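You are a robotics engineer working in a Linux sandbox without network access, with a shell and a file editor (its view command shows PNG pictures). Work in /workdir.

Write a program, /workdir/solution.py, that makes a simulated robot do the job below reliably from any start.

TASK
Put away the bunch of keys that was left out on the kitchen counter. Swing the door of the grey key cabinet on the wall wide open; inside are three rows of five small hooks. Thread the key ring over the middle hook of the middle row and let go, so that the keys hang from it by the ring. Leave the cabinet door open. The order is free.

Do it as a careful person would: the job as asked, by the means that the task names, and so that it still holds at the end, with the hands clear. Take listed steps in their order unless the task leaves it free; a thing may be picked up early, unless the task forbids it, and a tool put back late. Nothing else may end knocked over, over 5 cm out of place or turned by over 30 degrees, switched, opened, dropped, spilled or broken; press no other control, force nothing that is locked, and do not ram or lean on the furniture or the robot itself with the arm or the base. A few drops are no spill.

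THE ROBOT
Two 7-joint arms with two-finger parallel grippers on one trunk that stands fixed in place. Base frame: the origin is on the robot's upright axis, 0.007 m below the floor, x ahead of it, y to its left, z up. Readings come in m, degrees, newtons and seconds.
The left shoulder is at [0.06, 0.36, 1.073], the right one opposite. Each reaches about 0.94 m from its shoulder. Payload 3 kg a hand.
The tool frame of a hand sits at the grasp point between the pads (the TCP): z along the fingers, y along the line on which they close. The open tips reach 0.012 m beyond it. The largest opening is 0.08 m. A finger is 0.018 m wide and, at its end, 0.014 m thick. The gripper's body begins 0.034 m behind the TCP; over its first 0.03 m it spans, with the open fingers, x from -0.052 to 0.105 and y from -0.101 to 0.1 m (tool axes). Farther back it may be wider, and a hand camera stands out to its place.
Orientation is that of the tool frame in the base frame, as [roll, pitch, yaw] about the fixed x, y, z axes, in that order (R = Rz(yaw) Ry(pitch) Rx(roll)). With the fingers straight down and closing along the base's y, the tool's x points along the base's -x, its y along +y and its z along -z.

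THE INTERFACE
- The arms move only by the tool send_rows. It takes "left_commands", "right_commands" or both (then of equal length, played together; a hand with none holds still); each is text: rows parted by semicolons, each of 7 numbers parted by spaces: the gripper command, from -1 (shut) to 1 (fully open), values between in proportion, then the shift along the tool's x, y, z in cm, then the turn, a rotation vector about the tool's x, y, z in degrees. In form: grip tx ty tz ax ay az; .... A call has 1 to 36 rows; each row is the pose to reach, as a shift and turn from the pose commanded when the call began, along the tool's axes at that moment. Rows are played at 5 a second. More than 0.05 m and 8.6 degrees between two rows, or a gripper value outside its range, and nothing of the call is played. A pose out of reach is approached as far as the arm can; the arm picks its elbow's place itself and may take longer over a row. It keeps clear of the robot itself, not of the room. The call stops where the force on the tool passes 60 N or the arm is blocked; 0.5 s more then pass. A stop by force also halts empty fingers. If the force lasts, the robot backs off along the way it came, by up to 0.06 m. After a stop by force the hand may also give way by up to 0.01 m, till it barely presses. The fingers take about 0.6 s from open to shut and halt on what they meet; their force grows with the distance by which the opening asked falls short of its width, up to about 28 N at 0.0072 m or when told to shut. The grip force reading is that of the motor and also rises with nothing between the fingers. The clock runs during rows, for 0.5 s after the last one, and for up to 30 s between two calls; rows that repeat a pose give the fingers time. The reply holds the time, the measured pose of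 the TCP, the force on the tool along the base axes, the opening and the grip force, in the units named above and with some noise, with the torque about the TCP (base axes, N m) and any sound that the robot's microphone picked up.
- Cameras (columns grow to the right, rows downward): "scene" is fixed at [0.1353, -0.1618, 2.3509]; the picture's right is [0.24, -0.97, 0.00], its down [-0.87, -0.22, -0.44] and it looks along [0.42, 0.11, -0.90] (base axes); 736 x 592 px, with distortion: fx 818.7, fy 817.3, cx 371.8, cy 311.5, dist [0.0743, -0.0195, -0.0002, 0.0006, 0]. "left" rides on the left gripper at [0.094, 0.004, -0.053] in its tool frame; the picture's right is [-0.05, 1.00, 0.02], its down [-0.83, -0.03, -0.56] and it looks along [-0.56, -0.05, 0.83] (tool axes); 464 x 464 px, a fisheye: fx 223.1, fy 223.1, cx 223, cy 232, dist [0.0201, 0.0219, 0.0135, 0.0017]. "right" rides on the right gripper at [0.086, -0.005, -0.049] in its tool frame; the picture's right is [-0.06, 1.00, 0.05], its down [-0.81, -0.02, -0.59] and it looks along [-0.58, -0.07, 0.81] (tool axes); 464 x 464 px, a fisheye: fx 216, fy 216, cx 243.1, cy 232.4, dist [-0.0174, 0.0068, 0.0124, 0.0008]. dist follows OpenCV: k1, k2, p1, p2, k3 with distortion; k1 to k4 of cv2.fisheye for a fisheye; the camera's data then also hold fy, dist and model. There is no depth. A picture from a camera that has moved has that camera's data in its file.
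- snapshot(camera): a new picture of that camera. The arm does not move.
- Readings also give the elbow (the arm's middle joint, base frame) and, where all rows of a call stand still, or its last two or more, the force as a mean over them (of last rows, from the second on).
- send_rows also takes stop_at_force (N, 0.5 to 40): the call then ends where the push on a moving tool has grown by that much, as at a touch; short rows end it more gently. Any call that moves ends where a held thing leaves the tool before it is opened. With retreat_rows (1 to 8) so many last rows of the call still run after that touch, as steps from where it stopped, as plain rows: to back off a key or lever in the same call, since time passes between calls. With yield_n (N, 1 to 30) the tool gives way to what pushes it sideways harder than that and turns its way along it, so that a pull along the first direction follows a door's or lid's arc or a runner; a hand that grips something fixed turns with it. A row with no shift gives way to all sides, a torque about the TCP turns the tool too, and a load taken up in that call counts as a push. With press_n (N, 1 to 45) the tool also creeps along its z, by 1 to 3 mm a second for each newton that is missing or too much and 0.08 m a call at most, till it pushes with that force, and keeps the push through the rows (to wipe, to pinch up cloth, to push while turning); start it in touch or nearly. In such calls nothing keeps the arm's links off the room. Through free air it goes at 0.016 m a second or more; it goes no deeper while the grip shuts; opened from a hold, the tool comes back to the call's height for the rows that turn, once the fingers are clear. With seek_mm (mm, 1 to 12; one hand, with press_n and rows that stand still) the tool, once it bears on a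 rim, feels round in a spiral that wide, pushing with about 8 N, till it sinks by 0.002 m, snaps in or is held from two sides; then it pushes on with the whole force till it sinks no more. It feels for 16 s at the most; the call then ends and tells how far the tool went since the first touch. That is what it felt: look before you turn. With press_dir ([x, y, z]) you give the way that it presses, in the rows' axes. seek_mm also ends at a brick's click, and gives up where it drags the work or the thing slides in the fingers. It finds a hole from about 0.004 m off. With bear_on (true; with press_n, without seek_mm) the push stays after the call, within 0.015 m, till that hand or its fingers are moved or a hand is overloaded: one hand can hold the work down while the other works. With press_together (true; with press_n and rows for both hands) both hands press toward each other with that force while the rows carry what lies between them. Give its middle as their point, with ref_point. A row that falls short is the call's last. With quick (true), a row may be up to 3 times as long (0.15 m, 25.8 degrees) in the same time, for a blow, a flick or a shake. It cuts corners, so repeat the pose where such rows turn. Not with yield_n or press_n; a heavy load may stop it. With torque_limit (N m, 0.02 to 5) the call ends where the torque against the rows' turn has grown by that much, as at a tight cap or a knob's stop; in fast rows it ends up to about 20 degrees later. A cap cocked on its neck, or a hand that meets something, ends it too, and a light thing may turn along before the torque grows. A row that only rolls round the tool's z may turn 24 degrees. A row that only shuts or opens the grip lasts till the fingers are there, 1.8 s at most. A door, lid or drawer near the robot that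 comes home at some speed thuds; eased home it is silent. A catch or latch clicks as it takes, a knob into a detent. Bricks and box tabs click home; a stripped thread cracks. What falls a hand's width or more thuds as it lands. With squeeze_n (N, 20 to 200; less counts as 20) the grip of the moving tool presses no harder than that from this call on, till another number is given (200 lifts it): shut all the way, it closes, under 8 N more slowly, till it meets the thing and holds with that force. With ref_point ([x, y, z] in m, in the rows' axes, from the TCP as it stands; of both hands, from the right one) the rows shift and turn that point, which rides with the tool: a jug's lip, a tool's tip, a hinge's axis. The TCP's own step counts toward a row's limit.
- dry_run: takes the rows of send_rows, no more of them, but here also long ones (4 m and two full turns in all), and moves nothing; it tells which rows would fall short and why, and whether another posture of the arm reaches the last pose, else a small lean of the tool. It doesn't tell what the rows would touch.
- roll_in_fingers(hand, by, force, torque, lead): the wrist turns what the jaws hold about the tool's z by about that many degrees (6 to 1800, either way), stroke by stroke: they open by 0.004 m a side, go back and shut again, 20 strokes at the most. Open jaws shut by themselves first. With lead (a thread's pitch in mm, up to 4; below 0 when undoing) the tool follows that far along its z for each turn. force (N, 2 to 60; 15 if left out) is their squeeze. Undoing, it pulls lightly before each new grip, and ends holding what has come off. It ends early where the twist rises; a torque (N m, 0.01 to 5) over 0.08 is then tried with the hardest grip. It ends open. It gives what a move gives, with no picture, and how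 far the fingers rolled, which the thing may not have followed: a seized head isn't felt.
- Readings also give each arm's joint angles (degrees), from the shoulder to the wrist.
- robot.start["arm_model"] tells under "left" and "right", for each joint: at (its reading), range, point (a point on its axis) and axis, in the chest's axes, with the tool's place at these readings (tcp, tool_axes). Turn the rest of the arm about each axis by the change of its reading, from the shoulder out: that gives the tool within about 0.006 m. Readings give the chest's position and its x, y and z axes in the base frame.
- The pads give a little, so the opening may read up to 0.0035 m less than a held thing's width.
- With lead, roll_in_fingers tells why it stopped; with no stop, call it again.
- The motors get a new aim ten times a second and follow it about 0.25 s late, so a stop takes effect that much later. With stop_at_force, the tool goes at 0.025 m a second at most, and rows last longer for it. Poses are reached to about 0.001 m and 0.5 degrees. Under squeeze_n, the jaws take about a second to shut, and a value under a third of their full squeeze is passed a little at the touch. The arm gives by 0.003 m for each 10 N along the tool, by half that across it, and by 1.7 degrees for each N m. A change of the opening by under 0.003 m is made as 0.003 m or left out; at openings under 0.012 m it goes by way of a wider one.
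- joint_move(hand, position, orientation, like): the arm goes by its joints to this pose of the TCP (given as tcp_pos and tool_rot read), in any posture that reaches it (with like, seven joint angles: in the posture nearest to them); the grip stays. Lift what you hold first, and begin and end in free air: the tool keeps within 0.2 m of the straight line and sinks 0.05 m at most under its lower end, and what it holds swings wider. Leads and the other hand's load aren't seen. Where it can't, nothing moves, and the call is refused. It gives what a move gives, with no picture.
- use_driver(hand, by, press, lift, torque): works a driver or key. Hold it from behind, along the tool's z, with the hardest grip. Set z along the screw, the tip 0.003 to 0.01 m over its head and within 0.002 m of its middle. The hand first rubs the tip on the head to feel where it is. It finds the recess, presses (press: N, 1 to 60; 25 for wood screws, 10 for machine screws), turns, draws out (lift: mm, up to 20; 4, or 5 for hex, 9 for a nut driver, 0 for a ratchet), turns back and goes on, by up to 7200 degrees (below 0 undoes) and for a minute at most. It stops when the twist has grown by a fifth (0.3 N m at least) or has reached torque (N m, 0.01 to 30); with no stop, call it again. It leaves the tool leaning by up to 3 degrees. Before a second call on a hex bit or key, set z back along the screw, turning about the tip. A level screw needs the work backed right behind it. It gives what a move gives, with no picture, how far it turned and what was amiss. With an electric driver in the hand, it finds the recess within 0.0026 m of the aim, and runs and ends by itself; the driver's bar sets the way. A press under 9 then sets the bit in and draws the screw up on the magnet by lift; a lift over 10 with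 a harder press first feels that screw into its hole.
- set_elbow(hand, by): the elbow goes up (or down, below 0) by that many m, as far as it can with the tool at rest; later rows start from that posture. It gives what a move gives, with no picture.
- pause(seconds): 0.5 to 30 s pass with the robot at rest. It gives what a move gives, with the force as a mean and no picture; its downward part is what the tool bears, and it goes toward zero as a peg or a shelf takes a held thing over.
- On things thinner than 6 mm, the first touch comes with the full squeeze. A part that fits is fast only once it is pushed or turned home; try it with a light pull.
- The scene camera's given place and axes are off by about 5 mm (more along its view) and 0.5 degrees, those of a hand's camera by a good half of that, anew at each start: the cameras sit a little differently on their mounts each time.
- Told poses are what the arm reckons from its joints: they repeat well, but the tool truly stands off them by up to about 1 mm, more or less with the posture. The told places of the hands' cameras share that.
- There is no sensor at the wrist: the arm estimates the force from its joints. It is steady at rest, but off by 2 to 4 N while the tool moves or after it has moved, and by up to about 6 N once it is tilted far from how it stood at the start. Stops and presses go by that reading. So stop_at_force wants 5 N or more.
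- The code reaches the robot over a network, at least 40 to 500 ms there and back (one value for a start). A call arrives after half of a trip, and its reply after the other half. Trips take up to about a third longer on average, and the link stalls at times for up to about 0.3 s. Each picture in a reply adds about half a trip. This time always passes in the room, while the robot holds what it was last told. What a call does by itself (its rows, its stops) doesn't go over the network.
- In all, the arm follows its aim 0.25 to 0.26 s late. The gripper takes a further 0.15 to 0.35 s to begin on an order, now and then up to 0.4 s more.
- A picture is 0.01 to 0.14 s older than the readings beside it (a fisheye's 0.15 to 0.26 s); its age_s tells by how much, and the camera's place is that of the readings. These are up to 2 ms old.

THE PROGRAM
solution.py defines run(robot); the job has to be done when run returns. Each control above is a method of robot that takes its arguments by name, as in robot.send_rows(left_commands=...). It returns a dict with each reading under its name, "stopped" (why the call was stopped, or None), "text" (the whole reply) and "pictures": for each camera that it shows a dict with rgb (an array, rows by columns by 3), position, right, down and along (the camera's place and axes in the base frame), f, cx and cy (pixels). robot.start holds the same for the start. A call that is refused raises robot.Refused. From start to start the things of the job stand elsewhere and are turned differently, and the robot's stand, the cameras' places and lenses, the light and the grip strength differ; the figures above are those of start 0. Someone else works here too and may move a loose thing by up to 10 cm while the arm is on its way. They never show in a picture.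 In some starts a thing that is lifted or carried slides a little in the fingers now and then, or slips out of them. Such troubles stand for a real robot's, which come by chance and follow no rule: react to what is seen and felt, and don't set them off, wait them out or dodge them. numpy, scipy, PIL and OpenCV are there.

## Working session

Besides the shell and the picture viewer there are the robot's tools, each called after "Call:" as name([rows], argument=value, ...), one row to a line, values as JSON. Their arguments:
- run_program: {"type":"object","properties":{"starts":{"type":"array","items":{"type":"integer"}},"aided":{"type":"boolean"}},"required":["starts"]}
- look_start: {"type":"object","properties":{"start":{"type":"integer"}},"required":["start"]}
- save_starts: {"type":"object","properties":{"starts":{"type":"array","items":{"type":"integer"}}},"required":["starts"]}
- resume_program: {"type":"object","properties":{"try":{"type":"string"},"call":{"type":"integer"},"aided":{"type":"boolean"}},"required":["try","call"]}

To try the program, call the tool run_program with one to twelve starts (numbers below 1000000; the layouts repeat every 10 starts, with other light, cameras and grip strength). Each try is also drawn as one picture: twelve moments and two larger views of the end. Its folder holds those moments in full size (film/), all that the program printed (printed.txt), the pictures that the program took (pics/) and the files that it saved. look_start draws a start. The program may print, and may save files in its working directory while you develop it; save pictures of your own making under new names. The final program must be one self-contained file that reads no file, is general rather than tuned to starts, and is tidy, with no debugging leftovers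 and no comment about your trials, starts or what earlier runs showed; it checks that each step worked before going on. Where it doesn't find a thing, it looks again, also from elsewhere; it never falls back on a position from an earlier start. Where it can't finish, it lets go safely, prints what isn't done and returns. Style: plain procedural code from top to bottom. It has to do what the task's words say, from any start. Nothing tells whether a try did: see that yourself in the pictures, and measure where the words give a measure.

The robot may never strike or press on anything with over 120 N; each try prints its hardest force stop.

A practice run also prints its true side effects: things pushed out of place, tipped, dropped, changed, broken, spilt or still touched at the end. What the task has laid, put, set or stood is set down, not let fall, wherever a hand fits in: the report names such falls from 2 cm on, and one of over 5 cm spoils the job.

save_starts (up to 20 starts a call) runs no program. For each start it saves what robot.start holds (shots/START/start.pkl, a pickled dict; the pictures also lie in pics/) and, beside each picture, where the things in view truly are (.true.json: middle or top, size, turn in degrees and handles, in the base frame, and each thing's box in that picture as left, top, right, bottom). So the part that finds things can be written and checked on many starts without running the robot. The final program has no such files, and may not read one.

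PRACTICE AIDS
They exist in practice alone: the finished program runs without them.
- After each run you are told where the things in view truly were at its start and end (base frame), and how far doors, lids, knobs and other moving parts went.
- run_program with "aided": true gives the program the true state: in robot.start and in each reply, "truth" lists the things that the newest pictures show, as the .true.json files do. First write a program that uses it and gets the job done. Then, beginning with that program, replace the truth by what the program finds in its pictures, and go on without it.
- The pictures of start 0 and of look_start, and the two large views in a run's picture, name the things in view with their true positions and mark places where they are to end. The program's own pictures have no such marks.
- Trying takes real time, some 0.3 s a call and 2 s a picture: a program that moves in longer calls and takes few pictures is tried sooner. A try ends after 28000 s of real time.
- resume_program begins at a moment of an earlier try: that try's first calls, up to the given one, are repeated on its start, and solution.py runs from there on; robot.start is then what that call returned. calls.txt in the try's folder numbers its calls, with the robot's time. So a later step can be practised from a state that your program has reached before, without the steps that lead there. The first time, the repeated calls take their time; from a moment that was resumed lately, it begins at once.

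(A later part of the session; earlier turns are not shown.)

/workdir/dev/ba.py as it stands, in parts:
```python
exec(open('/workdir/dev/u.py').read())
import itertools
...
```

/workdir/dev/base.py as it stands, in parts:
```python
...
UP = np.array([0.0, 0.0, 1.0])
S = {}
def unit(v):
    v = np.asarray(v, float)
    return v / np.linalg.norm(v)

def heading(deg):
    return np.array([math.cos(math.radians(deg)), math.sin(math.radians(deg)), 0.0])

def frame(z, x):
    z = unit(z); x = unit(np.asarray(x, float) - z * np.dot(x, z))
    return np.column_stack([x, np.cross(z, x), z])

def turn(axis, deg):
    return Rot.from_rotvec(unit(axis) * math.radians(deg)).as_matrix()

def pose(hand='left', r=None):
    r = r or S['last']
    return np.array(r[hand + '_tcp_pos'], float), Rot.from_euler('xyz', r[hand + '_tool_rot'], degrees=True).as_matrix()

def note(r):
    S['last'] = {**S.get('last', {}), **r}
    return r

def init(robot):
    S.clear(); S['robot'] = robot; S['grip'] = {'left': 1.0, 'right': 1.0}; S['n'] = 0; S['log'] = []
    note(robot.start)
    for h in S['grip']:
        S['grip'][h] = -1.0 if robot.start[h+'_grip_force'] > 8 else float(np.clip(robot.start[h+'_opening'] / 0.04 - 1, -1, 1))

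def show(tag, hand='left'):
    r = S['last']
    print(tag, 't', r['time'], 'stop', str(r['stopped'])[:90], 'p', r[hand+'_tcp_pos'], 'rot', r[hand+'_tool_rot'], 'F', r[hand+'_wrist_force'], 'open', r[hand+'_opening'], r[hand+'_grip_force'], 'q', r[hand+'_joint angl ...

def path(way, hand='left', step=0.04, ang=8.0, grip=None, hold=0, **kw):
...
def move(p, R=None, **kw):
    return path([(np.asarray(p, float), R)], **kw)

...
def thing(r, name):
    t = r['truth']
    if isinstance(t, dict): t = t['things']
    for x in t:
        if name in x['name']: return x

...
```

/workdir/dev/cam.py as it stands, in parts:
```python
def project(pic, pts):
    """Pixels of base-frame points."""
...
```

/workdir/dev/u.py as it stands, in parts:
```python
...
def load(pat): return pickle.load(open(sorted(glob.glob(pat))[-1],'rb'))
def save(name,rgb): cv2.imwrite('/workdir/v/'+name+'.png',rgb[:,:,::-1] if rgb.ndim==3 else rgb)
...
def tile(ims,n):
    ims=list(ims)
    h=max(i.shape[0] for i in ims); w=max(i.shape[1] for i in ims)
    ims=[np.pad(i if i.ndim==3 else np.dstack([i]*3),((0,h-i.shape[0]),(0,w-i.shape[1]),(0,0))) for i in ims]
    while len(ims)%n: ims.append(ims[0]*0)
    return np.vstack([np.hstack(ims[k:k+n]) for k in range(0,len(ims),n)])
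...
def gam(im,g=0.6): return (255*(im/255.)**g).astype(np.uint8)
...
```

```bash
cd /workdir; cat > dev/e9.py <<'E'

def run(robot):
    init(robot)
    keys = thing(robot.start, 'bunch'); door = thing(robot.start, 'door')
    piv = np.array(door['pivot']); knob = np.array(door['handles'][0])
    u = turn(UP, door['now'] + 5.87) @ unit((knob - piv) * [1, 1, 0])
    n = np.cross(u, UP)
    def W(a, b, c): return piv + a * u + b * n + c * UP
    def room(p): p = np.array(p) - piv; return np.round([p @ u, p @ n, p[2]], 3)
    def facing(d, pitch, up=-1): return frame(d * math.cos(math.radians(pitch)) - UP * math.sin(math.radians(pitch)), UP * up + d * up)
    def inhand(h, tag):
        r = robot.snapshot(camera=h); t = thing(r, 'bunch'); p, R = pose(h)
        S['n'] += 1; L = S['last']
        pickle.dump({'pic': r['pictures'][h], 'truth': r.get('truth'), 'read': {k: v for k, v in S['last'].items() if k != 'pictures'}, 'tag': tag, 'cam': h}, open('snap%02d_%s.pkl' % (S['n'], tag), 'wb'))
        if t: print(tag, L['time'], L[h + '_opening'], L[h + '_grip_force'], L[h + '_wrist_force'], 'keys', np.round(R.T @ (t['centre'] - p) * 1000, 1), t['yaw'], t.get('tilt'))
        return t
    def swing(h, p, R, like):
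        r = note(robot.joint_move(hand=h, position=[float(v) for v in p], orientation=[float(v) for v in Rot.from_matrix(R).as_euler('xyz', degrees=True)], like=like))
        print('swing', h, r['time'], r['stopped'], r[h + '_joint angles'], np.round(pose(h)[0] - p, 4))
    X = np.array([1., 0, 0]); Y = np.array([0., 1, 0])
    M = np.array([0.45, 0.0, 1.28]); RR = facing(Y, -5, 1)
    swing('right', np.array([0.3, -0.2, 1.35]), RR, [26, -22, 0, 133, 100, 66, 67])
    swing('left', W(-0.07, 0.3, -0.17), facing(-n, 90), [10, 20, 0, 90, 0, 70, -30])
    for attempt in range(4):
        keys = inhand('left', 'see')
        k = np.array(keys['centre']); ex = heading(keys['yaw'])
        side = np.sign(ex @ n)
        R = frame(-UP, ex * side)
        g = k - ex * 0.004
        try:
            path([(g + UP * 0.09 + u * 0.015, R), (g + UP * 0.02 + u * 0.002, R)], hold=1, step=0.025, grip=0.6)
            move(g + UP * 0.002 + u * 0.002, R, stop_at_force=5, step=0.002)
            p, _ = pose()
            move(p, R, grip=-1, hold=4, squeeze_n=20); inhand('left', 'shut')
            move(g + UP * 0.05, R, step=0.01); inhand('left', 'lift')
            move(g + UP * 0.15, R)
            break
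        except RuntimeError:
            move(g + UP * 0.1, R, grip=1)
    kc = np.array([0.004 * side, 0, 0.009])
    RL = facing(-Y, 5, -side)
    move(W(0, 0.38, -0.1), facing(-n, 60))
    swing('left', M - RL @ kc, RL, [26, -22, 0, 133, 100, 66, -113 if side > 0 else 67]); t = np.array(inhand('left', 'offer')['centre'])
    t = t - RR[:, 0] * 0.024 + RR[:, 2] * 0.001
    move(t - RR[:, 2] * 0.09, RR, hand='right'); inhand('right', 'o1')
    move(t - RR[:, 2] * 0.03, RR, hand='right'); inhand('right', 'o3')
    move(t, RR, hand='right', stop_at_force=6, step=0.004); inhand('right', 'o4')
    move(t, RR, hand='right', grip=-1, hold=4, squeeze_n=20); inhand('right', 'o5'); inhand('left', 'o5l')
    move(pose()[0], None, grip=1, hold=3); inhand('right', 'o6')
    move(pose()[0] + Y * 0.12, None, step=0.02)
    swing('right', W(0.2, 0.25, -0.04), facing(-n, 10, 1), [35, 0, 0, 110, -82, 83, -70]); inhand('right', 'o7')
    for k in range(2):
        move(W(0.3, 0.2, 0.04), hand='right'); note(robot.pause(seconds=4)); inhand('right', 'm')
        move(W(0.15, 0.22, -0.04), hand='right'); note(robot.pause(seconds=4)); inhand('right', 'm')
E
cat dev/base.py dev/e9.py > solution.py
```

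```text
(no output)
```

Call:
run_program(starts=[6,3], aided=true)

```text
start 6: the program crashed; ended at 0 s after 1 calls; force stops 0; side effects: none; picture: runs/013_start6/film.png
truly, at the start (base frame, m): key cabinet door middle [0.662, -0.12, 1.291], turned to 16.6 degrees (shut 0.0, open 105.0); bunch of keys middle [0.696, 0.243, 0.928], turned 130.0 degrees; middle third key hook top [0.72, -0.19, 1.299], turned -138.0 degrees
truly, at the end (base frame, m): key cabinet door middle [0.662, -0.12, 1.291], turned to 16.6 degrees (shut 0.0, open 105.0); bunch of keys middle [0.696, 0.243, 0.928], turned 130.0 degrees; middle third key hook top [0.72, -0.19, 1.299], turned -138.0 degrees
truly, parts that move: key cabinet door turns from 0 (shut) to 105 (open) degrees: 16.6 at the start, 16.6 to 16.6 on the way, 16.6 at the end
Traceback (most recent call last):
  File "solution.py", line 104, in run
    swing('right', np.array([0.3, -0.2, 1.35]), RR, [26, -22, 0, 133, 100, 66, 67])
    ~~~~~^^^^^^^^^^^^^^^^^^^^^^^^^^^^^^^^^^^^^^^^^^^^^^^^^^^^^^^^^^^^^^^^^^^^^^^^^^
  File "solution.py", line 100, in swing
    r = note(robot.joint_move(hand=h, position=[float(v) for v in p], orientation=[float(v) for v in Rot.from_matrix(R).as_euler('xyz', degrees=True)], like=like))
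             ~~~~~~~~~~~~~~~~^^^^^^^^^^^^^^^^^^^^^^^^^^^^^^^^^^^^^^^^^^^^^^^^^^^^^^^^^^^^^^^^^^^^^^^^^^^^^^^^^^^^^^^^^^^^^^^^^^^^^^^^^^^^^^^^^^^^^^^^^^^^^^^^^^^^^
Refused: it found no way there; nothing moved

start 3: the program crashed; ended at 0 s after 1 calls; force stops 0; side effects: none; picture: runs/013_start3/film.png
truly, at the start (base frame, m): key cabinet door middle [0.699, -0.066, 1.294], turned to 19.4 degrees (shut 0.0, open 105.0); bunch of keys middle [0.659, 0.288, 0.931], turned -64.0 degrees
truly, at the end (base frame, m): key cabinet door middle [0.699, -0.066, 1.294], turned to 19.4 degrees (shut 0.0, open 105.0); bunch of keys middle [0.659, 0.288, 0.931], turned -64.0 degrees
truly, parts that move: key cabinet door turns from 0 (shut) to 105 (open) degrees: 19.4 at the start, 19.4 to 19.4 on the way, 19.4 at the end
Traceback (most recent call last):
  File "solution.py", line 104, in run
    swing('right', np.array([0.3, -0.2, 1.35]), RR, [26, -22, 0, 133, 100, 66, 67])
    ~~~~~^^^^^^^^^^^^^^^^^^^^^^^^^^^^^^^^^^^^^^^^^^^^^^^^^^^^^^^^^^^^^^^^^^^^^^^^^^
  File "solution.py", line 100, in swing
    r = note(robot.joint_move(hand=h, position=[float(v) for v in p], orientation=[float(v) for v in Rot.from_matrix(R).as_euler('xyz', degrees=True)], like=like))
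             ~~~~~~~~~~~~~~~~^^^^^^^^^^^^^^^^^^^^^^^^^^^^^^^^^^^^^^^^^^^^^^^^^^^^^^^^^^^^^^^^^^^^^^^^^^^^^^^^^^^^^^^^^^^^^^^^^^^^^^^^^^^^^^^^^^^^^^^^^^^^^^^^^^^^^
Refused: it found no way there; nothing moved
```

```bash
cd /workdir; python3 - <<'E'
s=open('dev/e9.py').read()
s=s.replace("""        r = note(robot.joint_move(hand=h, position=[float(v) for v in p], orientation=[float(v) for v in Rot.from_matrix(R).as_euler('xyz', degrees=True)], like=like))
""","""        try:
            r = note(robot.joint_move(hand=h, position=[float(v) for v in p], orientation=[float(v) for v in Rot.from_matrix(R).as_euler('xyz', degrees=True)], like=like))
        except robot.Refused as e:
            print('REFUSED', e); r = move(p, R, hand=h)
""")
s=s.replace("""    swing('right', np.array([0.3, -0.2, 1.35]), RR, [26, -22, 0, 133, 100, 66, 67])
    swing('left', W(-0.07, 0.3, -0.17), facing(-n, 90), [10, 20, 0, 90, 0, 70, -30])
""","""    swing('left', W(-0.07, 0.3, -0.17), facing(-n, 90), [10, 20, 0, 90, 0, 70, -30])
    swing('right', np.array([0.42, -0.2, 1.35]), RR, [0, -22, 0, 133, 100, 90, 67])
""")
open('dev/e9.py','w').write(s)
E
cat dev/base.py dev/e9.py > solution.py
```

```text
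(no output)
```

Call:
run_program(starts=[6,3], aided=true)

```text
start 6: the program crashed; ended at 32 s after 18 calls; force stops 0; side effects: house keys on the floor; blank plaque was pushed out of place; picture: runs/014_start6/film.png
truly, at the start (base frame, m): key cabinet door middle [0.662, -0.12, 1.291], turned to 16.6 degrees (shut 0.0, open 105.0); bunch of keys middle [0.696, 0.243, 0.928], turned 130.0 degrees; middle third key hook top [0.72, -0.19, 1.299], turned -138.0 degrees
truly, at the end (base frame, m): key cabinet door middle [0.662, -0.12, 1.291], turned to 16.6 degrees (shut 0.0, open 105.0); bunch of keys middle [0.291, 0.246, -0.003], turned 35.0 degrees; middle third key hook top [0.72, -0.19, 1.299], turned -138.0 degrees; microwave door middle [0.809, 0.304, 1.052], turned to -0.0 degrees (shut 0.0, open 100.0); blank pine plaque middle [0.7, 0.242, 0.913], turned -45.0 degrees; blank pine plaque middle [0.727, 0.272, 0.92], turned -91.0 degrees; blank pine plaque middle [0.7, 0.242, 0.905], turned 135.0 degrees; teaspoon middle [0.52, 0.481, 0.908], turned 121.0 degrees; microwave time dial middle [0.953, 0.104, 1.057], turned to -0.0 degrees (shut 0.0, open 330.0); microwave stop button middle [0.945, 0.126, 0.95], slid to -0.0 (shut 0.0, open 0.002); microwave turntable middle [0.95, 0.417, 0.949], turned to 0.0 degrees (shut 0.0, open 90.0); microwave start button middle [0.975, 0.094, 0.95], slid to -0.0 (shut 0.0, open 0.002)
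truly, parts that move: key cabinet door turns from 0 (shut) to 105 (open) degrees: 16.6 at the start, 16.6 to 16.6 on the way, 16.6 at the end; microwave door turns from 0 (shut) to 100 (open) degrees: 0 at the start, 0 to 0 on the way, -0 at the end; microwave time dial turns from 0 (shut) to 330 (open) degrees: -0 at the start, -0 to -0 on the way, -0 at the end; microwave stop button slides from 0 (shut) to 2 (open) mm: -0 at the start, -0 to -0 on the way, -0 at the end; microwave start button slides from 0 (shut) to 2 (open) mm: -0 at the start, -0 to -0 on the way, -0 at the end; microwave turntable turns from 0 (shut) to 90 (open) degrees: 0 at the start, 0 to 0 on the way, 0 at the end; coffee machine switch turns from -7 (shut) to 7 (open) degrees: -7 at the start, -7 to -7 on the way, -7 at the end; right counter cupboard door turns from 0 (shut) to 94 (open) degrees: 0 at the start, 0 to 0 on the way, 0 at the end
swing left 2.3 None [13.0, 7.4, 0.4, 101.7, 0.0, 70.9, -34.6] [0.     0.0004 0.0001]
swing right 5.5 None [-4.0, -34.8, -4.3, 140.5, 90.4, 98.0, 74.7] [ 0.0003 -0.0004 -0.0003]
see 5.5 0.0799 0.1 [-0.1, 1.2, 1.1] keys [-17.6  53.7 193.1] 130.0 0
shut 13.5 0.05 15.5 [-0.1, -0.3, 0.7] keys [ 4.  -0.9  9.2] 129.0 0
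STOP t 16.2 stop stopped in row 5 (left hand): the held thing left the tool; the commanded pose is now the  p [0.6979, 0.2404, 0.9728] rot [-179.7, 0.3, 129.9] F [-1.2, 0.7, 0.3] open 0.038 0.1 q [14.7, 23.0, -4.6, 102.0, 2.7, 55.1, -41.2]
see 18.0 0.0799 0.0 [-0.5, 1.0, 0.3] keys [ 4.7 -2.2 99.8] 129.0 0
shut 25.1 0.0502 15.4 [-0.9, 2.7, 0.3] keys [ 3.8 -0.7  9.1] 129.0 0
lift 28.1 0.05 16.8 [-0.1, 0.2, 0.2] keys [ 3.4 -1.   9. ] 129.0 0
STOP t 32.2 stop stopped in row 3 (left hand): the held thing left the tool; the commanded pose is now the  p [0.6081, 0.2352, 1.1399] rot [179.4, 17.0, 130.8] F [-0.6, 0.5, 0.4] open 0.0349 0.1 q [12.8, -7.1, -2.4, 120.6, 12.3, 53.3, -44.9]
Traceback (most recent call last):
  File "solution.py", line 127, in run
    move(W(0, 0.38, -0.1), facing(-n, 60))
    ~~~~^^^^^^^^^^^^^^^^^^^^^^^^^^^^^^^^^^
  File "solution.py", line 64, in move
    return path([(np.asarray(p, float), R)], **kw)
  File "solution.py", line 58, in path
    if 'stop_at_force' not in kw: show('STOP', hand); raise RuntimeError(r['stopped'])
                                                      ^^^^^^^^^^^^^^^^^^^^^^^^^^^^^^^^
RuntimeError: stopped in row 3 (left hand): the held thing left the tool; the commanded pose is now the measured one

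start 3: the program crashed; ended at 45 s after 27 calls; force stops 0; side effects: house keys is still touched; picture: runs/014_start3/film.png
truly, at the start (base frame, m): key cabinet door middle [0.699, -0.066, 1.294], turned to 19.4 degrees (shut 0.0, open 105.0); bunch of keys middle [0.659, 0.288, 0.931], turned -64.0 degrees
truly, at the end (base frame, m): key cabinet door middle [0.699, -0.066, 1.294], turned to 19.4 degrees (shut 0.0, open 105.0); bunch of keys middle [0.491, 0.012, 1.278], turned 143.0 degrees; blank pine plaque middle [0.658, 0.289, 0.924], turned -58.0 degrees
truly, parts that move: key cabinet door turns from 0 (shut) to 105 (open) degrees: 19.4 at the start, 19.4 to 19.4 on the way, 19.4 at the end; microwave door turns from 0 (shut) to 100 (open) degrees: 0 at the start, 0 to 0 on the way, 0 at the end; microwave time dial turns from 0 (shut) to 330 (open) degrees: -0 at the start, -0 to -0 on the way, -0 at the end; microwave start button slides from 0 (shut) to 2 (open) mm: -0 at the start, -0 to -0 on the way, -0 at the end; microwave turntable turns from 0 (shut) to 90 (open) degrees: 0 at the start, 0 to 0 on the way, 0 at the end; coffee machine switch turns from -7 (shut) to 7 (open) degrees: -7 at the start, -7 to -7 on the way, -7 at the end; right counter cupboard door turns from 0 (shut) to 94 (open) degrees: 0 at the start, 0 to 0 on the way, 0 at the end; microwave stop button slides from 0 (shut) to 2 (open) mm: -0 at the start, -0 to -0 on the way, -0 at the end
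2.1] keys [22.8  0.2 -1.1] 86.0 85
o5 34.3 0.0635 7.6 [1.9, 3.5, 1.9] keys [24.2 -0.6 -1.5] 92.0 85
o5l 34.3 0.0499 17.2 [0.8, -0.1, 1.9] keys [-3.1  1.   8.9] 92.0 85
o6 37.6 0.0633 16.4 [1.7, 3.6, 1.9] keys [24.4 -0.6 -1.4] 92.0 85
REFUSED it found no way there; nothing moved
SHORT t 44.4 stop None p [0.4901, 0.0135, 1.254] rot [-153.4, -82.3, -33.9] F [-3.3, -0.3, 3.1] open 0.0633 17.0 q [-55.5, -58.7, 83.0, 98.2, 163.9, -32.0, 79.1]
time: 44.4
left_tcp_pos: [0.4501, 0.1296, 1.2844]
left_tool_rot: [-177.9, -84.8, -92.4]
left_wrist_force: [1.6, 0.0, -0.5]
left_ft_torque: [0.19, -0.19, -0.14]
left_opening: 0.0798
left_grip_force: 0.0
left_joint angles: [18.0, -29.3, -10.1, 139.2, 83.5, 78.2, 70.2]
left_elbow: [-0.0151, 0.4001, 1.3
Traceback (most recent call last):
  File "solution.py", line 101, in swing
    r = note(robot.joint_move(hand=h, position=[float(v) for v in p], orientation=[float(v) for v in Rot.from_matrix(R).as_euler('xyz', degrees=True)], like=like))
             ~~~~~~~~~~~~~~~~^^^^^^^^^^^^^^^^^^^^^^^^^^^^^^^^^^^^^^^^^^^^^^^^^^^^^^^^^^^^^^^^^^^^^^^^^^^^^^^^^^^^^^^^^^^^^^^^^^^^^^^^^^^^^^^^^^^^^^^^^^^^^^^^^^^^^
Refused: it found no way there; nothing moved

During handling of the above exception, another exception occurred:

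Traceback (most recent call last):
  File "solution.py", line 136, in run
    swing('right', W(0.2, 0.25, -0.04), facing(-n, 10, 1), [35, 0, 0, 110, -82, 83, -70]); inhand('right', 'o7')
    ~~~~~^^^^^^^^^^^^^^^^^^^^^^^^^^^^^^^^^^^^^^^^^^^^^^^^^^^^^^^^^^^^^^^^^^^^^^^^^^^^^^^^
  File "solution.py", line 103, in swing
    print('REFUSED', e); r = move(p, R, hand=h)
                             ~~~~^^^^^^^^^^^^^^
  File "solution.py", line 64, in move
    return path([(np.asarray(p, float), R)], **kw)
  File "solution.py", line 60, in path
    if np.linalg.norm(pose(hand)[0] - part[-1][0]) > 0.008: show('SHORT', hand); print(r['text'][:300]); raise RuntimeError('short')
                                                                                                         ^^^^^^^^^^^^^^^^^^^^^^^^^^^
RuntimeError: short
```

```bash
cd /workdir; head -12 runs/014_start3/printed.txt; python3 - <<'E'
s=open('dev/e9.py').read()
s=s[:s.index("    for attempt in range(4)")]
s=s.replace("        return t\n","        S['truth'] = r['truth']\n        return t\n")
s+='''    keys = inhand('left', 'see')
    top = max([t for t in S['truth'] if 'plaque' in t['name']], key=lambda t: t['centre'][2]); print(top)
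    k = np.array(keys['centre']); ex = heading(keys['yaw'])
    side = np.sign(ex @ n)
    R = frame(-UP, ex * side)
    g = k - ex * 0.004
    path([(g + UP * 0.09 + u * 0.015, R), (g + UP * 0.02 + u * 0.002, R)], hold=1, step=0.025, grip=0.6)
    move(g + UP * 0.002 + u * 0.002, R, stop_at_force=5, step=0.002)
    p, _ = pose()
    move(p + UP * 0.0005, R, grip=-1, hold=4, squeeze_n=20); inhand('left', 'shut')
    print([t for t in S['truth'] if 'plaque' in t['name']])
    e = heading(top['yaw']); e *= np.sign(e @ ex); R = frame(-UP, e * side)
    k2 = np.r_[top['centre'][:2], p[2]] + e * 0.039
    move(p + UP * 0.003); move(k2 - e * 0.004 + UP * 0.003, R, step=0.01); move(k2 - e * 0.004 + UP * 0.001, R); inhand('left', 'set')
    move(k2 - e * 0.004 + UP * 0.001, R, grip=1, hold=3); inhand('left', 'free')
    move(k2 + e * 0.024 + UP * 0.012, R, step=0.01); inhand('left', 'over')
    move(k2 + e * 0.024 - UP * 0.014, R, step=0.003, stop_at_force=5); inhand('left', 'down')
    move(pose()[0], R, grip=-1, hold=4, squeeze_n=30); inhand('left', 'shut2')
    print([t for t in S['truth'] if 'plaque' in t['name']])
    p = pose()[0]
    for h in (0.01, 0.03, 0.05, 0.1, 0.15, 0.05, 0.15, 0.05):
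        move(p + UP * h, R, step=0.02); inhand('left', 'h%g' % h)
    for k in range(3):
        note(robot.pause(seconds=4)); inhand('left', 'w')
    for k in range(4):
        move(W(-0.05, 0.28, -0.1), facing(-n, 20)); inhand('left', 'e%d' % k)
        move(W(0.2, 0.25, 0.05), facing(-n, 20)); inhand('left', 'd%d' % k)
'''
open('dev/e10.py','w').write(s)
E
cat dev/base.py dev/e10.py > solution.py
```

```text
swing left 2.1 None [-5.6, 3.7, 15.9, 106.1, -1.2, 70.5, -27.7] [ 0.0001 -0.0003  0.0004]
swing right 5.3 None [-4.3, -34.8, -4.1, 140.5, 90.6, 98.0, 75.0] [ 0.0007 -0.0004 -0.0003]
see 5.3 0.08 0.0 [0.4, -2.1, 1.6] keys [ -5.9  39.2 193.4] -64.0 0
shut 12.9 0.0499 15.7 [0.9, -1.1, 1.1] keys [-3.2 -0.1  9.7] -64.0 0
lift 15.4 0.0499 16.0 [1.1, -0.5, 0.6] keys [-3.3 -0.1  9.3] -64.0 0
swing left 24.6 None [24.3, -22.7, 1.1, 133.9, 94.8, 64.9, 68.8] [ 0.0002 -0.     -0.0001]
offer 24.6 0.0499 17.4 [2.7, -0.9, -0.9] keys [-2.9  0.2  8.9] 86.0 85
o1 26.9 0.08 0.0 [0.7, 3.1, 3.2] keys [22.6  0.5 88.7] 86.0 85
o3 28.8 0.08 0.0 [-1.9, 2.9, 2.8] keys [23.4 -1.3 29.3] 86.0 85
o4 31.9 0.08 0.0 [-0.8, 2.5, 2.1] keys [22.8  0.2 -1.1] 86.0 85
o5 34.3 0.0635 7.6 [1.9, 3.5, 1.9] keys [24.2 -0.6 -1.5] 92.0 85
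o5l 34.3 0.0499 17.2 [0.8, -0.1, 1.9] keys [-3.1  1.   8.9] 92.0 85
```

Call:
run_program(starts=[6], aided=true)

```text
start 6: the program crashed; ended at 17 s after 9 calls; force stops 0; side effects: house keys is still touched; picture: runs/015_start6/film.png
truly, at the start (base frame, m): key cabinet door middle [0.662, -0.12, 1.291], turned to 16.6 degrees (shut 0.0, open 105.0); bunch of keys middle [0.696, 0.243, 0.928], turned 130.0 degrees; middle third key hook top [0.72, -0.19, 1.299], turned -138.0 degrees
truly, at the end (base frame, m): key cabinet door middle [0.662, -0.12, 1.291], turned to 16.6 degrees (shut 0.0, open 105.0); bunch of keys middle [0.686, 0.266, 0.928], turned 127.0 degrees; middle third key hook top [0.72, -0.19, 1.299], turned -138.0 degrees; blank pine plaque middle [0.701, 0.243, 0.921], turned -45.0 degrees; blank pine plaque middle [0.7, 0.242, 0.913], turned -45.0 degrees; blank pine plaque middle [0.7, 0.242, 0.905], turned 135.0 degrees; microwave door middle [0.809, 0.304, 1.052], turned to 0.0 degrees (shut 0.0, open 100.0); teaspoon middle [0.52, 0.481, 0.908], turned 121.0 degrees; microwave stop button middle [0.945, 0.126, 0.95], slid to -0.0 (shut 0.0, open 0.002); coffee machine switch middle [0.699, 0.574, 0.919], turned to -7.0 degrees (shut -7.0, open 7.0); microwave turntable middle [0.95, 0.417, 0.949], turned to 0.0 degrees (shut 0.0, open 90.0); microwave time dial middle [0.953, 0.104, 1.057], turned to -0.0 degrees (shut 0.0, open 330.0); microwave start button middle [0.975, 0.094, 0.95], slid to -0.0 (shut 0.0, open 0.002); coffee jug middle [0.701, 0.654, 1.006], turned -138.0 degrees
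truly, parts that move: key cabinet door turns from 0 (shut) to 105 (open) degrees: 16.6 at the start, 16.6 to 16.6 on the way, 16.6 at the end; microwave door turns from 0 (shut) to 100 (open) degrees: 0 at the start, 0 to 0 on the way, 0 at the end; microwave time dial turns from 0 (shut) to 330 (open) degrees: -0 at the start, -0 to -0 on the way, -0 at the end; microwave stop button slides from 0 (shut) to 2 (open) mm: -0 at the start, -0 to -0 on the way, -0 at the end; microwave start button slides from 0 (shut) to 2 (open) mm: -0 at the start, -0 to -0 on the way, -0 at the end; microwave turntable turns from 0 (shut) to 90 (open) degrees: 0 at the start, 0 to 0 on the way, 0 at the end; coffee machine switch turns from -7 (shut) to 7 (open) degrees: -7 at the start, -7 to -7 on the way, -7 at the end; right counter cupboard door turns from 0 (shut) to 94 (open) degrees: 0 at the start, 0 to 0 on the way, 0 at the end
swing left 2.3 None [13.1, 7.6, 0.4, 101.5, 0.0, 71.0, -34.0] [ 0.0002 -0.0001 -0.0001]
swing right 5.7 None [-4.1, -35.0, -4.2, 140.6, 90.6, 97.9, 74.6] [ 0.0001 -0.0002  0.0001]
see 5.7 0.0799 0.1 [0.0, 0.3, 0.4] keys [-17.9  54.3 192.8] 130.0 0
{'name': 'blank pine plaque', 'centre': [0.7, 0.242, 0.921], 'size': [0.11, 0.075, 0.008], 'yaw': -45.0, 'tilt': 0, 'foot_top_z': [0.917, 0.925]}
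shut 13.5 0.0499 15.6 [0.8, -0.5, 1.7] keys [4.3 0.  9.3] 130.0 0
[{'name': 'blank pine plaque', 'centre': [0.701, 0.243, 0.921], 'size': [0.11, 0.075, 0.008], 'yaw': -45.0, 'tilt': 0, 'foot_top_z': [0.917, 0.925]}, {'name': 'blank pine plaque', 'centre': [0.7, 0.242, 0.913], 'size': [0.11, 0.075, 0.008], 'yaw': -45.0, 'tilt': 0, 'foot_top_z': [0.909, 0.917]}, {'name': 'blank pine plaque', 'centre': [0.7, 0.242, 0.905], 'size': [0.11, 0.075, 0.008], 'yaw': 135.0, 'tilt': 0, 'foot_top_z': [0.901, 0.909]}]
STOP t 16.9 stop stopped in row 4 (left hand): the held thing left the tool; the commanded pose is now the  p [0.6752, 0.2673, 0.9405] rot [179.9, 0.2, 135.0] F [0.2, 0.4, 0.9] open 0.0409 0.1 q [14.1, 21.1, -6.0, 110.2, 3.0, 48.5, -38.4]
Traceback (most recent call last):
  File "solution.py", line 123, in run
    move(p + UP * 0.003); move(k2 - e * 0.004 + UP * 0.003, R, step=0.01); move(k2 - e * 0.004 + UP * 0.001, R); inhand('left', 'set')
                          ~~~~^^^^^^^^^^^^^^^^^^^^^^^^^^^^^^^^^^^^^^^^^^^
  File "solution.py", line 64, in move
    return path([(np.asarray(p, float), R)], **kw)
  File "solution.py", line 58, in path
    if 'stop_at_force' not in kw: show('STOP', hand); raise RuntimeError(r['stopped'])
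                                                      ^^^^^^^^^^^^^^^^^^^^^^^^^^^^^^^^
RuntimeError: stopped in row 4 (left hand): the held thing left the tool; the commanded pose is now the measured one
```

```bash
cd /workdir; python3 - <<'E'
s=open('dev/e10.py').read()
a=s.index("    keys = inhand('left', 'see')"); b=s.index("    move(k2 - e * 0.004 + UP * 0.001, R, grip=1")
body=''.join('        '+l+'\n' for l in s[a:b].splitlines())
s=s[:a]+"    for attempt in range(4):\n        try:\n"+body+"            break\n        except RuntimeError:\n            move(pose()[0], None, grip=1, hold=3); move(g + UP * 0.1, R)\n"+s[b:]
s=s.replace("e * 0.039","e * 0.044")
open('dev/e10.py','w').write(s)
E
cat dev/base.py dev/e10.py > solution.py
```

```text
(no output)
```

Call:
run_program(starts=[6], aided=true)

```text
start 6: the program ran to its end; ended at 104 s after 66 calls; force stops 0; side effects: house keys is still touched; picture: runs/016_start6/film.png
truly, at the start (base frame, m): key cabinet door middle [0.662, -0.12, 1.291], turned to 16.6 degrees (shut 0.0, open 105.0); bunch of keys middle [0.696, 0.243, 0.928], turned 130.0 degrees; middle third key hook top [0.72, -0.19, 1.299], turned -138.0 degrees
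truly, at the end (base frame, m): key cabinet door middle [0.662, -0.12, 1.291], turned to 16.6 degrees (shut 0.0, open 105.0); bunch of keys middle [0.486, -0.004, 1.371], turned -171.0 degrees; middle third key hook top [0.72, -0.19, 1.299], turned -138.0 degrees
truly, parts that move: key cabinet door turns from 0 (shut) to 105 (open) degrees: 16.6 at the start, 16.6 to 16.6 on the way, 16.6 at the end; microwave door turns from 0 (shut) to 100 (open) degrees: 0 at the start, 0 to 0 on the way, 0 at the end; microwave time dial turns from 0 (shut) to 330 (open) degrees: -0 at the start, -0 to -0 on the way, -0 at the end; microwave stop button slides from 0 (shut) to 2 (open) mm: -0 at the start, -0 to -0 on the way, -0 at the end; microwave start button slides from 0 (shut) to 2 (open) mm: -0 at the start, -0 to -0 on the way, -0 at the end; microwave turntable turns from 0 (shut) to 90 (open) degrees: 0 at the start, 0 to 0 on the way, 0 at the end; coffee machine switch turns from -7 (shut) to 7 (open) degrees: -7 at the start, -7 to -7 on the way, -7 at the end; right counter cupboard door turns from 0 (shut) to 94 (open) degrees: 0 at the start, 0 to 0 on the way, 0 at the end
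-45.0, 'tilt': 0, 'foot_top_z': [0.917, 0.925]}, {'name': 'blank pine plaque', 'centre': [0.7, 0.242, 0.913], 'size': [0.11, 0.075, 0.008], 'yaw': -45.0, 'tilt': 0, 'foot_top_z': [0.909, 0.917]}, {'name': 'blank pine plaque', 'centre': [0.7, 0.242, 0.905], 'size': [0.11, 0.075, 0.008], 'yaw': 135.0, 'tilt': 0, 'foot_top_z': [0.901, 0.909]}]
set 33.1 0.05 16.6 [-1.7, 0.3, 0.0] keys [ 4.4 -1.   9.4] 135.0 0
free 35.4 0.0799 0.1 [0.1, 1.4, -0.2] keys [ 4.5 -1.1 10.4] 135.0 0
over 37.5 0.0799 0.0 [1.2, 1.2, 0.1] keys [-23.9  -0.5  21. ] 135.0 0
down 40.8 0.0799 0.1 [0.1, 0.7, 0.2] keys [-22.8  -0.4  -4.6] 135.0 0
shut2 43.4 0.0504 0.0 [0.8, 0.1, 0.1] keys [-32.8   0.9  -4.4] 162.0 0
[{'name': 'blank pine plaque', 'centre': [0.701, 0.242, 0.921], 'size': [0.11, 0.075, 0.008], 'yaw': -45.0, 'tilt': 0, 'foot_top_z': [0.917, 0.925]}, {'name': 'blank pine plaque', 'centre': [0.7, 0.242, 0.913], 'size': [0.11, 0.075, 0.008], 'yaw': -45.0, 'tilt': 0, 'foot_top_z': [0.909, 0.917]}, {'name': 'blank pine plaque', 'centre': [0.7, 0.242, 0.905], 'size': [0.11, 0.075, 0.008], 'yaw': 135.0, 'tilt': 0, 'foot_top_z': [0.901, 0.909]}]
h0.01 45.0 0.036 26.1 [-1.0, -0.1, 0.0] keys [-31.8   2.5  -5.1] 165.0 0
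h0.03 47.0 0.036 26.0 [0.6, 0.8, 0.0] keys [-31.7   2.8  -4.6] 165.0 1
h0.05 48.7 0.036 25.9 [-0.7, -0.6, -0.5] keys [-31.3   2.4  -4.9] 165.0 0
h0.1 51.3 0.0358 32.1 [0.1, -0.6, -1.3] keys [-31.3   2.4  -3.9] 165.0 2
h0.15 53.4 0.0358 31.3 [0.4, -1.2, -0.7] keys [-31.5   2.8  -3.7] 165.0 2
h0.05 55.9 0.0358 32.5 [1.1, 2.1, -0.3] keys [-32.    2.8  -2.9] 165.0 2
h0.15 58.5 0.0356 30.8 [0.9, 0.8, -0.8] keys [-32.1   2.7  -3. ] 166.0 3
h0.05 61.0 0.0356 31.1 [-1.5, 2.2, 1.6] keys [-31.5   3.1  -3.7] 166.0 3
w 66.5 0.0356 31.2 [-0.6, 2.1, 1.2] keys [-31.4   3.1  -3.5] 166.0 3
w 71.9 0.0356 30.9 [-0.6, 2.1, 1.2] keys [-31.4   3.1  -3.5] 166.0 3
w 77.5 0.0356 31.1 [-0.6, 2.1, 1.2] keys [-31.4   3.1  -3.5] 166.0 3
e0 80.8 0.0356 31.0 [0.4, 2.0, 0.1] keys [-31.3   3.4  -3.3] -170.0 69
d0 84.0 0.0356 31.1 [2.4, 0.9, -1.1] keys [-31.2   2.   -3.1] -170.0 69
e1 87.3 0.0356 30.7 [2.0, -1.0, 0.8] keys [-31.7   2.4  -3.1] -171.0 69
d1 90.5 0.0356 31.0 [1.5, 1.7, -0.5] keys [-32.2   2.8  -3.1] -171.0 69
e2 93.8 0.0356 30.9 [0.6, -0.5, 1.4] keys [-32.3   2.6  -2.7] -171.0 69
d2 97.0 0.0356 31.4 [3.5, -0.3, 0.7] keys [-31.8   3.6  -3.6] -170.0 69
e3 100.0 0.0356 30.8 [0.3, -0.4, 0.8] keys [-31.3   3.2  -2.9] -170.0 69
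d3 103.1 0.0356 31.3 [2.0, 0.9, -0.7] keys [-31.8   2.6  -3.2] -171.0 69
```

```bash
cd /workdir; grep -v plaque runs/016_start6/printed.txt | head -12 | cut -c1-250; cat > /tmp/a.py <<'E'
exec(open('/workdir/dev/u.py').read())
ims=[]
F=sorted(glob.glob('runs/016_start6/snap*.pkl'))
F=F[[i for i,f in enumerate(F) if 'down' in f][0]:]
for f in F[:9]+F[-9:-6]:
    d=load(f); pp,R=pose('left',d['read']); c=project(d['pic'],pp).astype(int)
    im=cv2.resize(gam(d['pic']['rgb'][c[1]-50:c[1]+70,c[0]-90:c[0]+90]),None,fx=2.8,fy=2.8,interpolation=cv2.INTER_CUBIC); cv2.putText(im,d['tag'],(5,20),0,.7,(255,255,0)); ims.append(im)
save('a',tile(ims,3))
E
python3 /tmp/a.py
```

```text
swing left 2.3 None [13.1, 7.4, 0.4, 101.8, -0.1, 70.9, -33.9] [-0.0006 -0.     -0.0006]
swing right 5.5 None [-4.3, -35.0, -4.1, 140.6, 90.6, 98.0, 75.1] [-0.0003 -0.0008 -0.0001]
see 5.5 0.0799 0.1 [0.3, 0.2, 1.6] keys [-18.5  53.8 193.1] 130.0 0
shut 13.7 0.05 15.4 [-1.2, 0.2, 0.7] keys [ 4.2 -0.9  9.3] 129.0 0
STOP t 17.1 stop stopped in row 5 (left hand): the held thing left the tool; the commanded pose is now the  p [0.6715, 0.27, 0.9396] rot [179.8, 0.2, 134.9] F [-1.5, 0.6, 0.2] open 0.041 0.1 q [13.6, 20.6, -5.6, 111.3, 2.5, 48.0, -38.4]
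see 21.3 0.0796 0.0 [0.9, 0.7, 0.7] keys [ 21.1   6.9 100.3] 116.0 0
shut 28.6 0.05 15.0 [-1.9, 1.8, 0.5] keys [ 4.6 -0.8  9.3] 116.0 0
set 33.1 0.05 16.6 [-1.7, 0.3, 0.0] keys [ 4.4 -1.   9.4] 135.0 0
free 35.4 0.0799 0.1 [0.1, 1.4, -0.2] keys [ 4.5 -1.1 10.4] 135.0 0
over 37.5 0.0799 0.0 [1.2, 1.2, 0.1] keys [-23.9  -0.5  21. ] 135.0 0
down 40.8 0.0799 0.1 [0.1, 0.7, 0.2] keys [-22.8  -0.4  -4.6] 135.0 0
shut2 43.4 0.0504 0.0 [0.8, 0.1, 0.1] keys [-32.8   0.9  -4.4] 162.0 0
```

View /workdir/v/a.png

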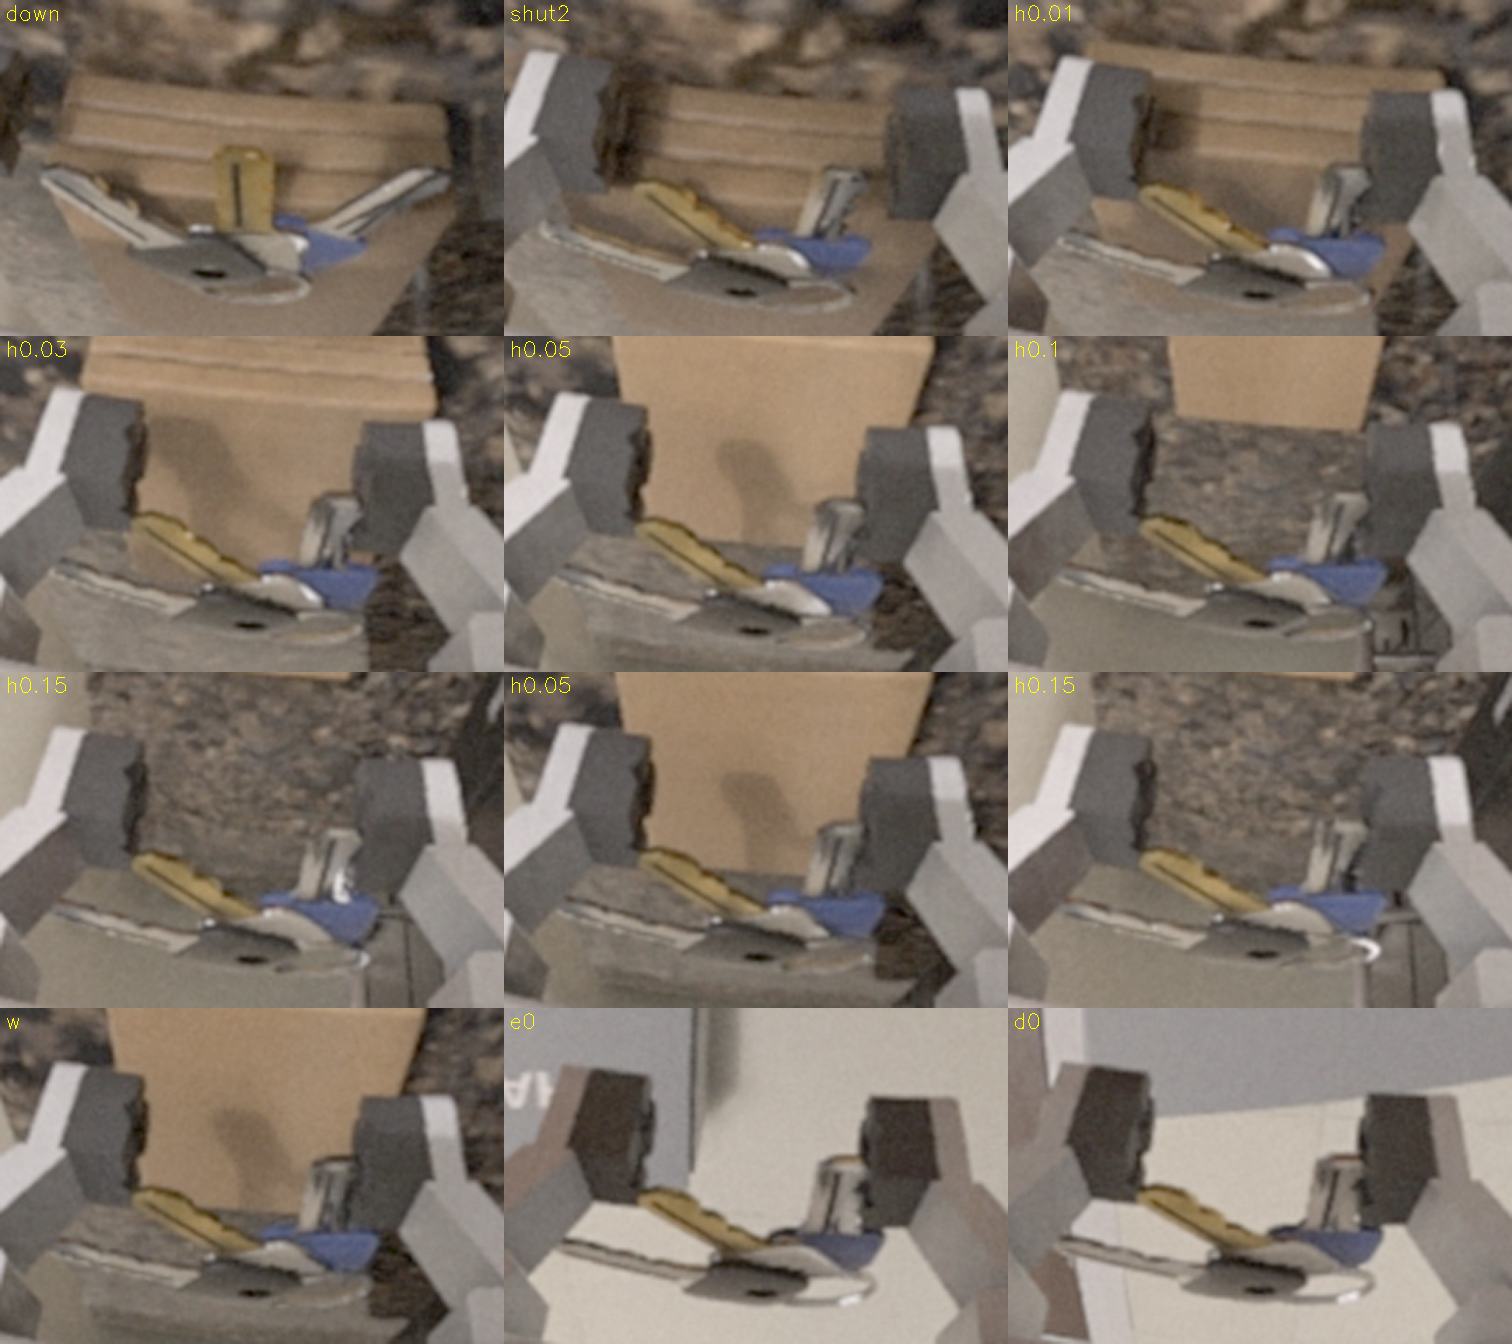

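```bash
cd /workdir; python3 - <<'E'
s=open('dev/e9.py').read()
s=s.replace("RR = facing(Y, -5, 1)","RR = facing(Y, -5, -1)").replace("[0, -22, 0, 133, 100, 90, 67]","[0, -22, 0, 133, 100, 90, -113]")
s=s.replace("RL = facing(-Y, 5, -side)","RL = facing(-Y, 5, side)").replace("-113 if side > 0 else 67","-113 if side < 0 else 67")
s=s.replace("RR[:, 2] * 0.001","RR[:, 2] * -0.002")
s=s.replace("        print('swing', h,","        if r['stopped'] or np.linalg.norm(pose(h)[0] - p) > 0.003: print('swing', h,")
s=s.replace("L[h + '_wrist_force'], 'keys'","'keys'")
s=s.replace("; inhand('right', 'o3')","").replace("; inhand('left', 'o5l')","").replace("hand='right', grip=-1, hold=4","hand='right', grip=-1, hold=8")
a=s.index("    swing('right', W(0.2, 0.25")
s=s[:a]+'''    move(pose('right')[0] - Y * 0.08 + UP * 0.03, hand='right')
    swing('right', np.array([0.42, -0.17, 1.26]), frame(-UP, -Y), [28, -10, 0, 120, 0, 70, -70]); inhand('right', 'mid')
    swing('right', W(0.2, 0.25, -0.04), facing(-n, 10, 1), [35, 0, 0, 110, -82, 83, -70]); inhand('right', 'o7'); show('o7', 'right')
    move(W(0.3, 0.2, 0.04), hand='right'); note(robot.pause(seconds=4))
    move(W(0.15, 0.22, -0.04), hand='right'); note(robot.pause(seconds=4)); inhand('right', 'm')
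'''
open('dev/e9.py','w').write(s)
E
cat dev/base.py dev/e9.py > solution.py; cat >> solution.py <<'E'
_run = run
def run(robot):
    try: _run(robot)
    except RuntimeError as e: print('ERR', e)
E
```

```text
(no output)
```

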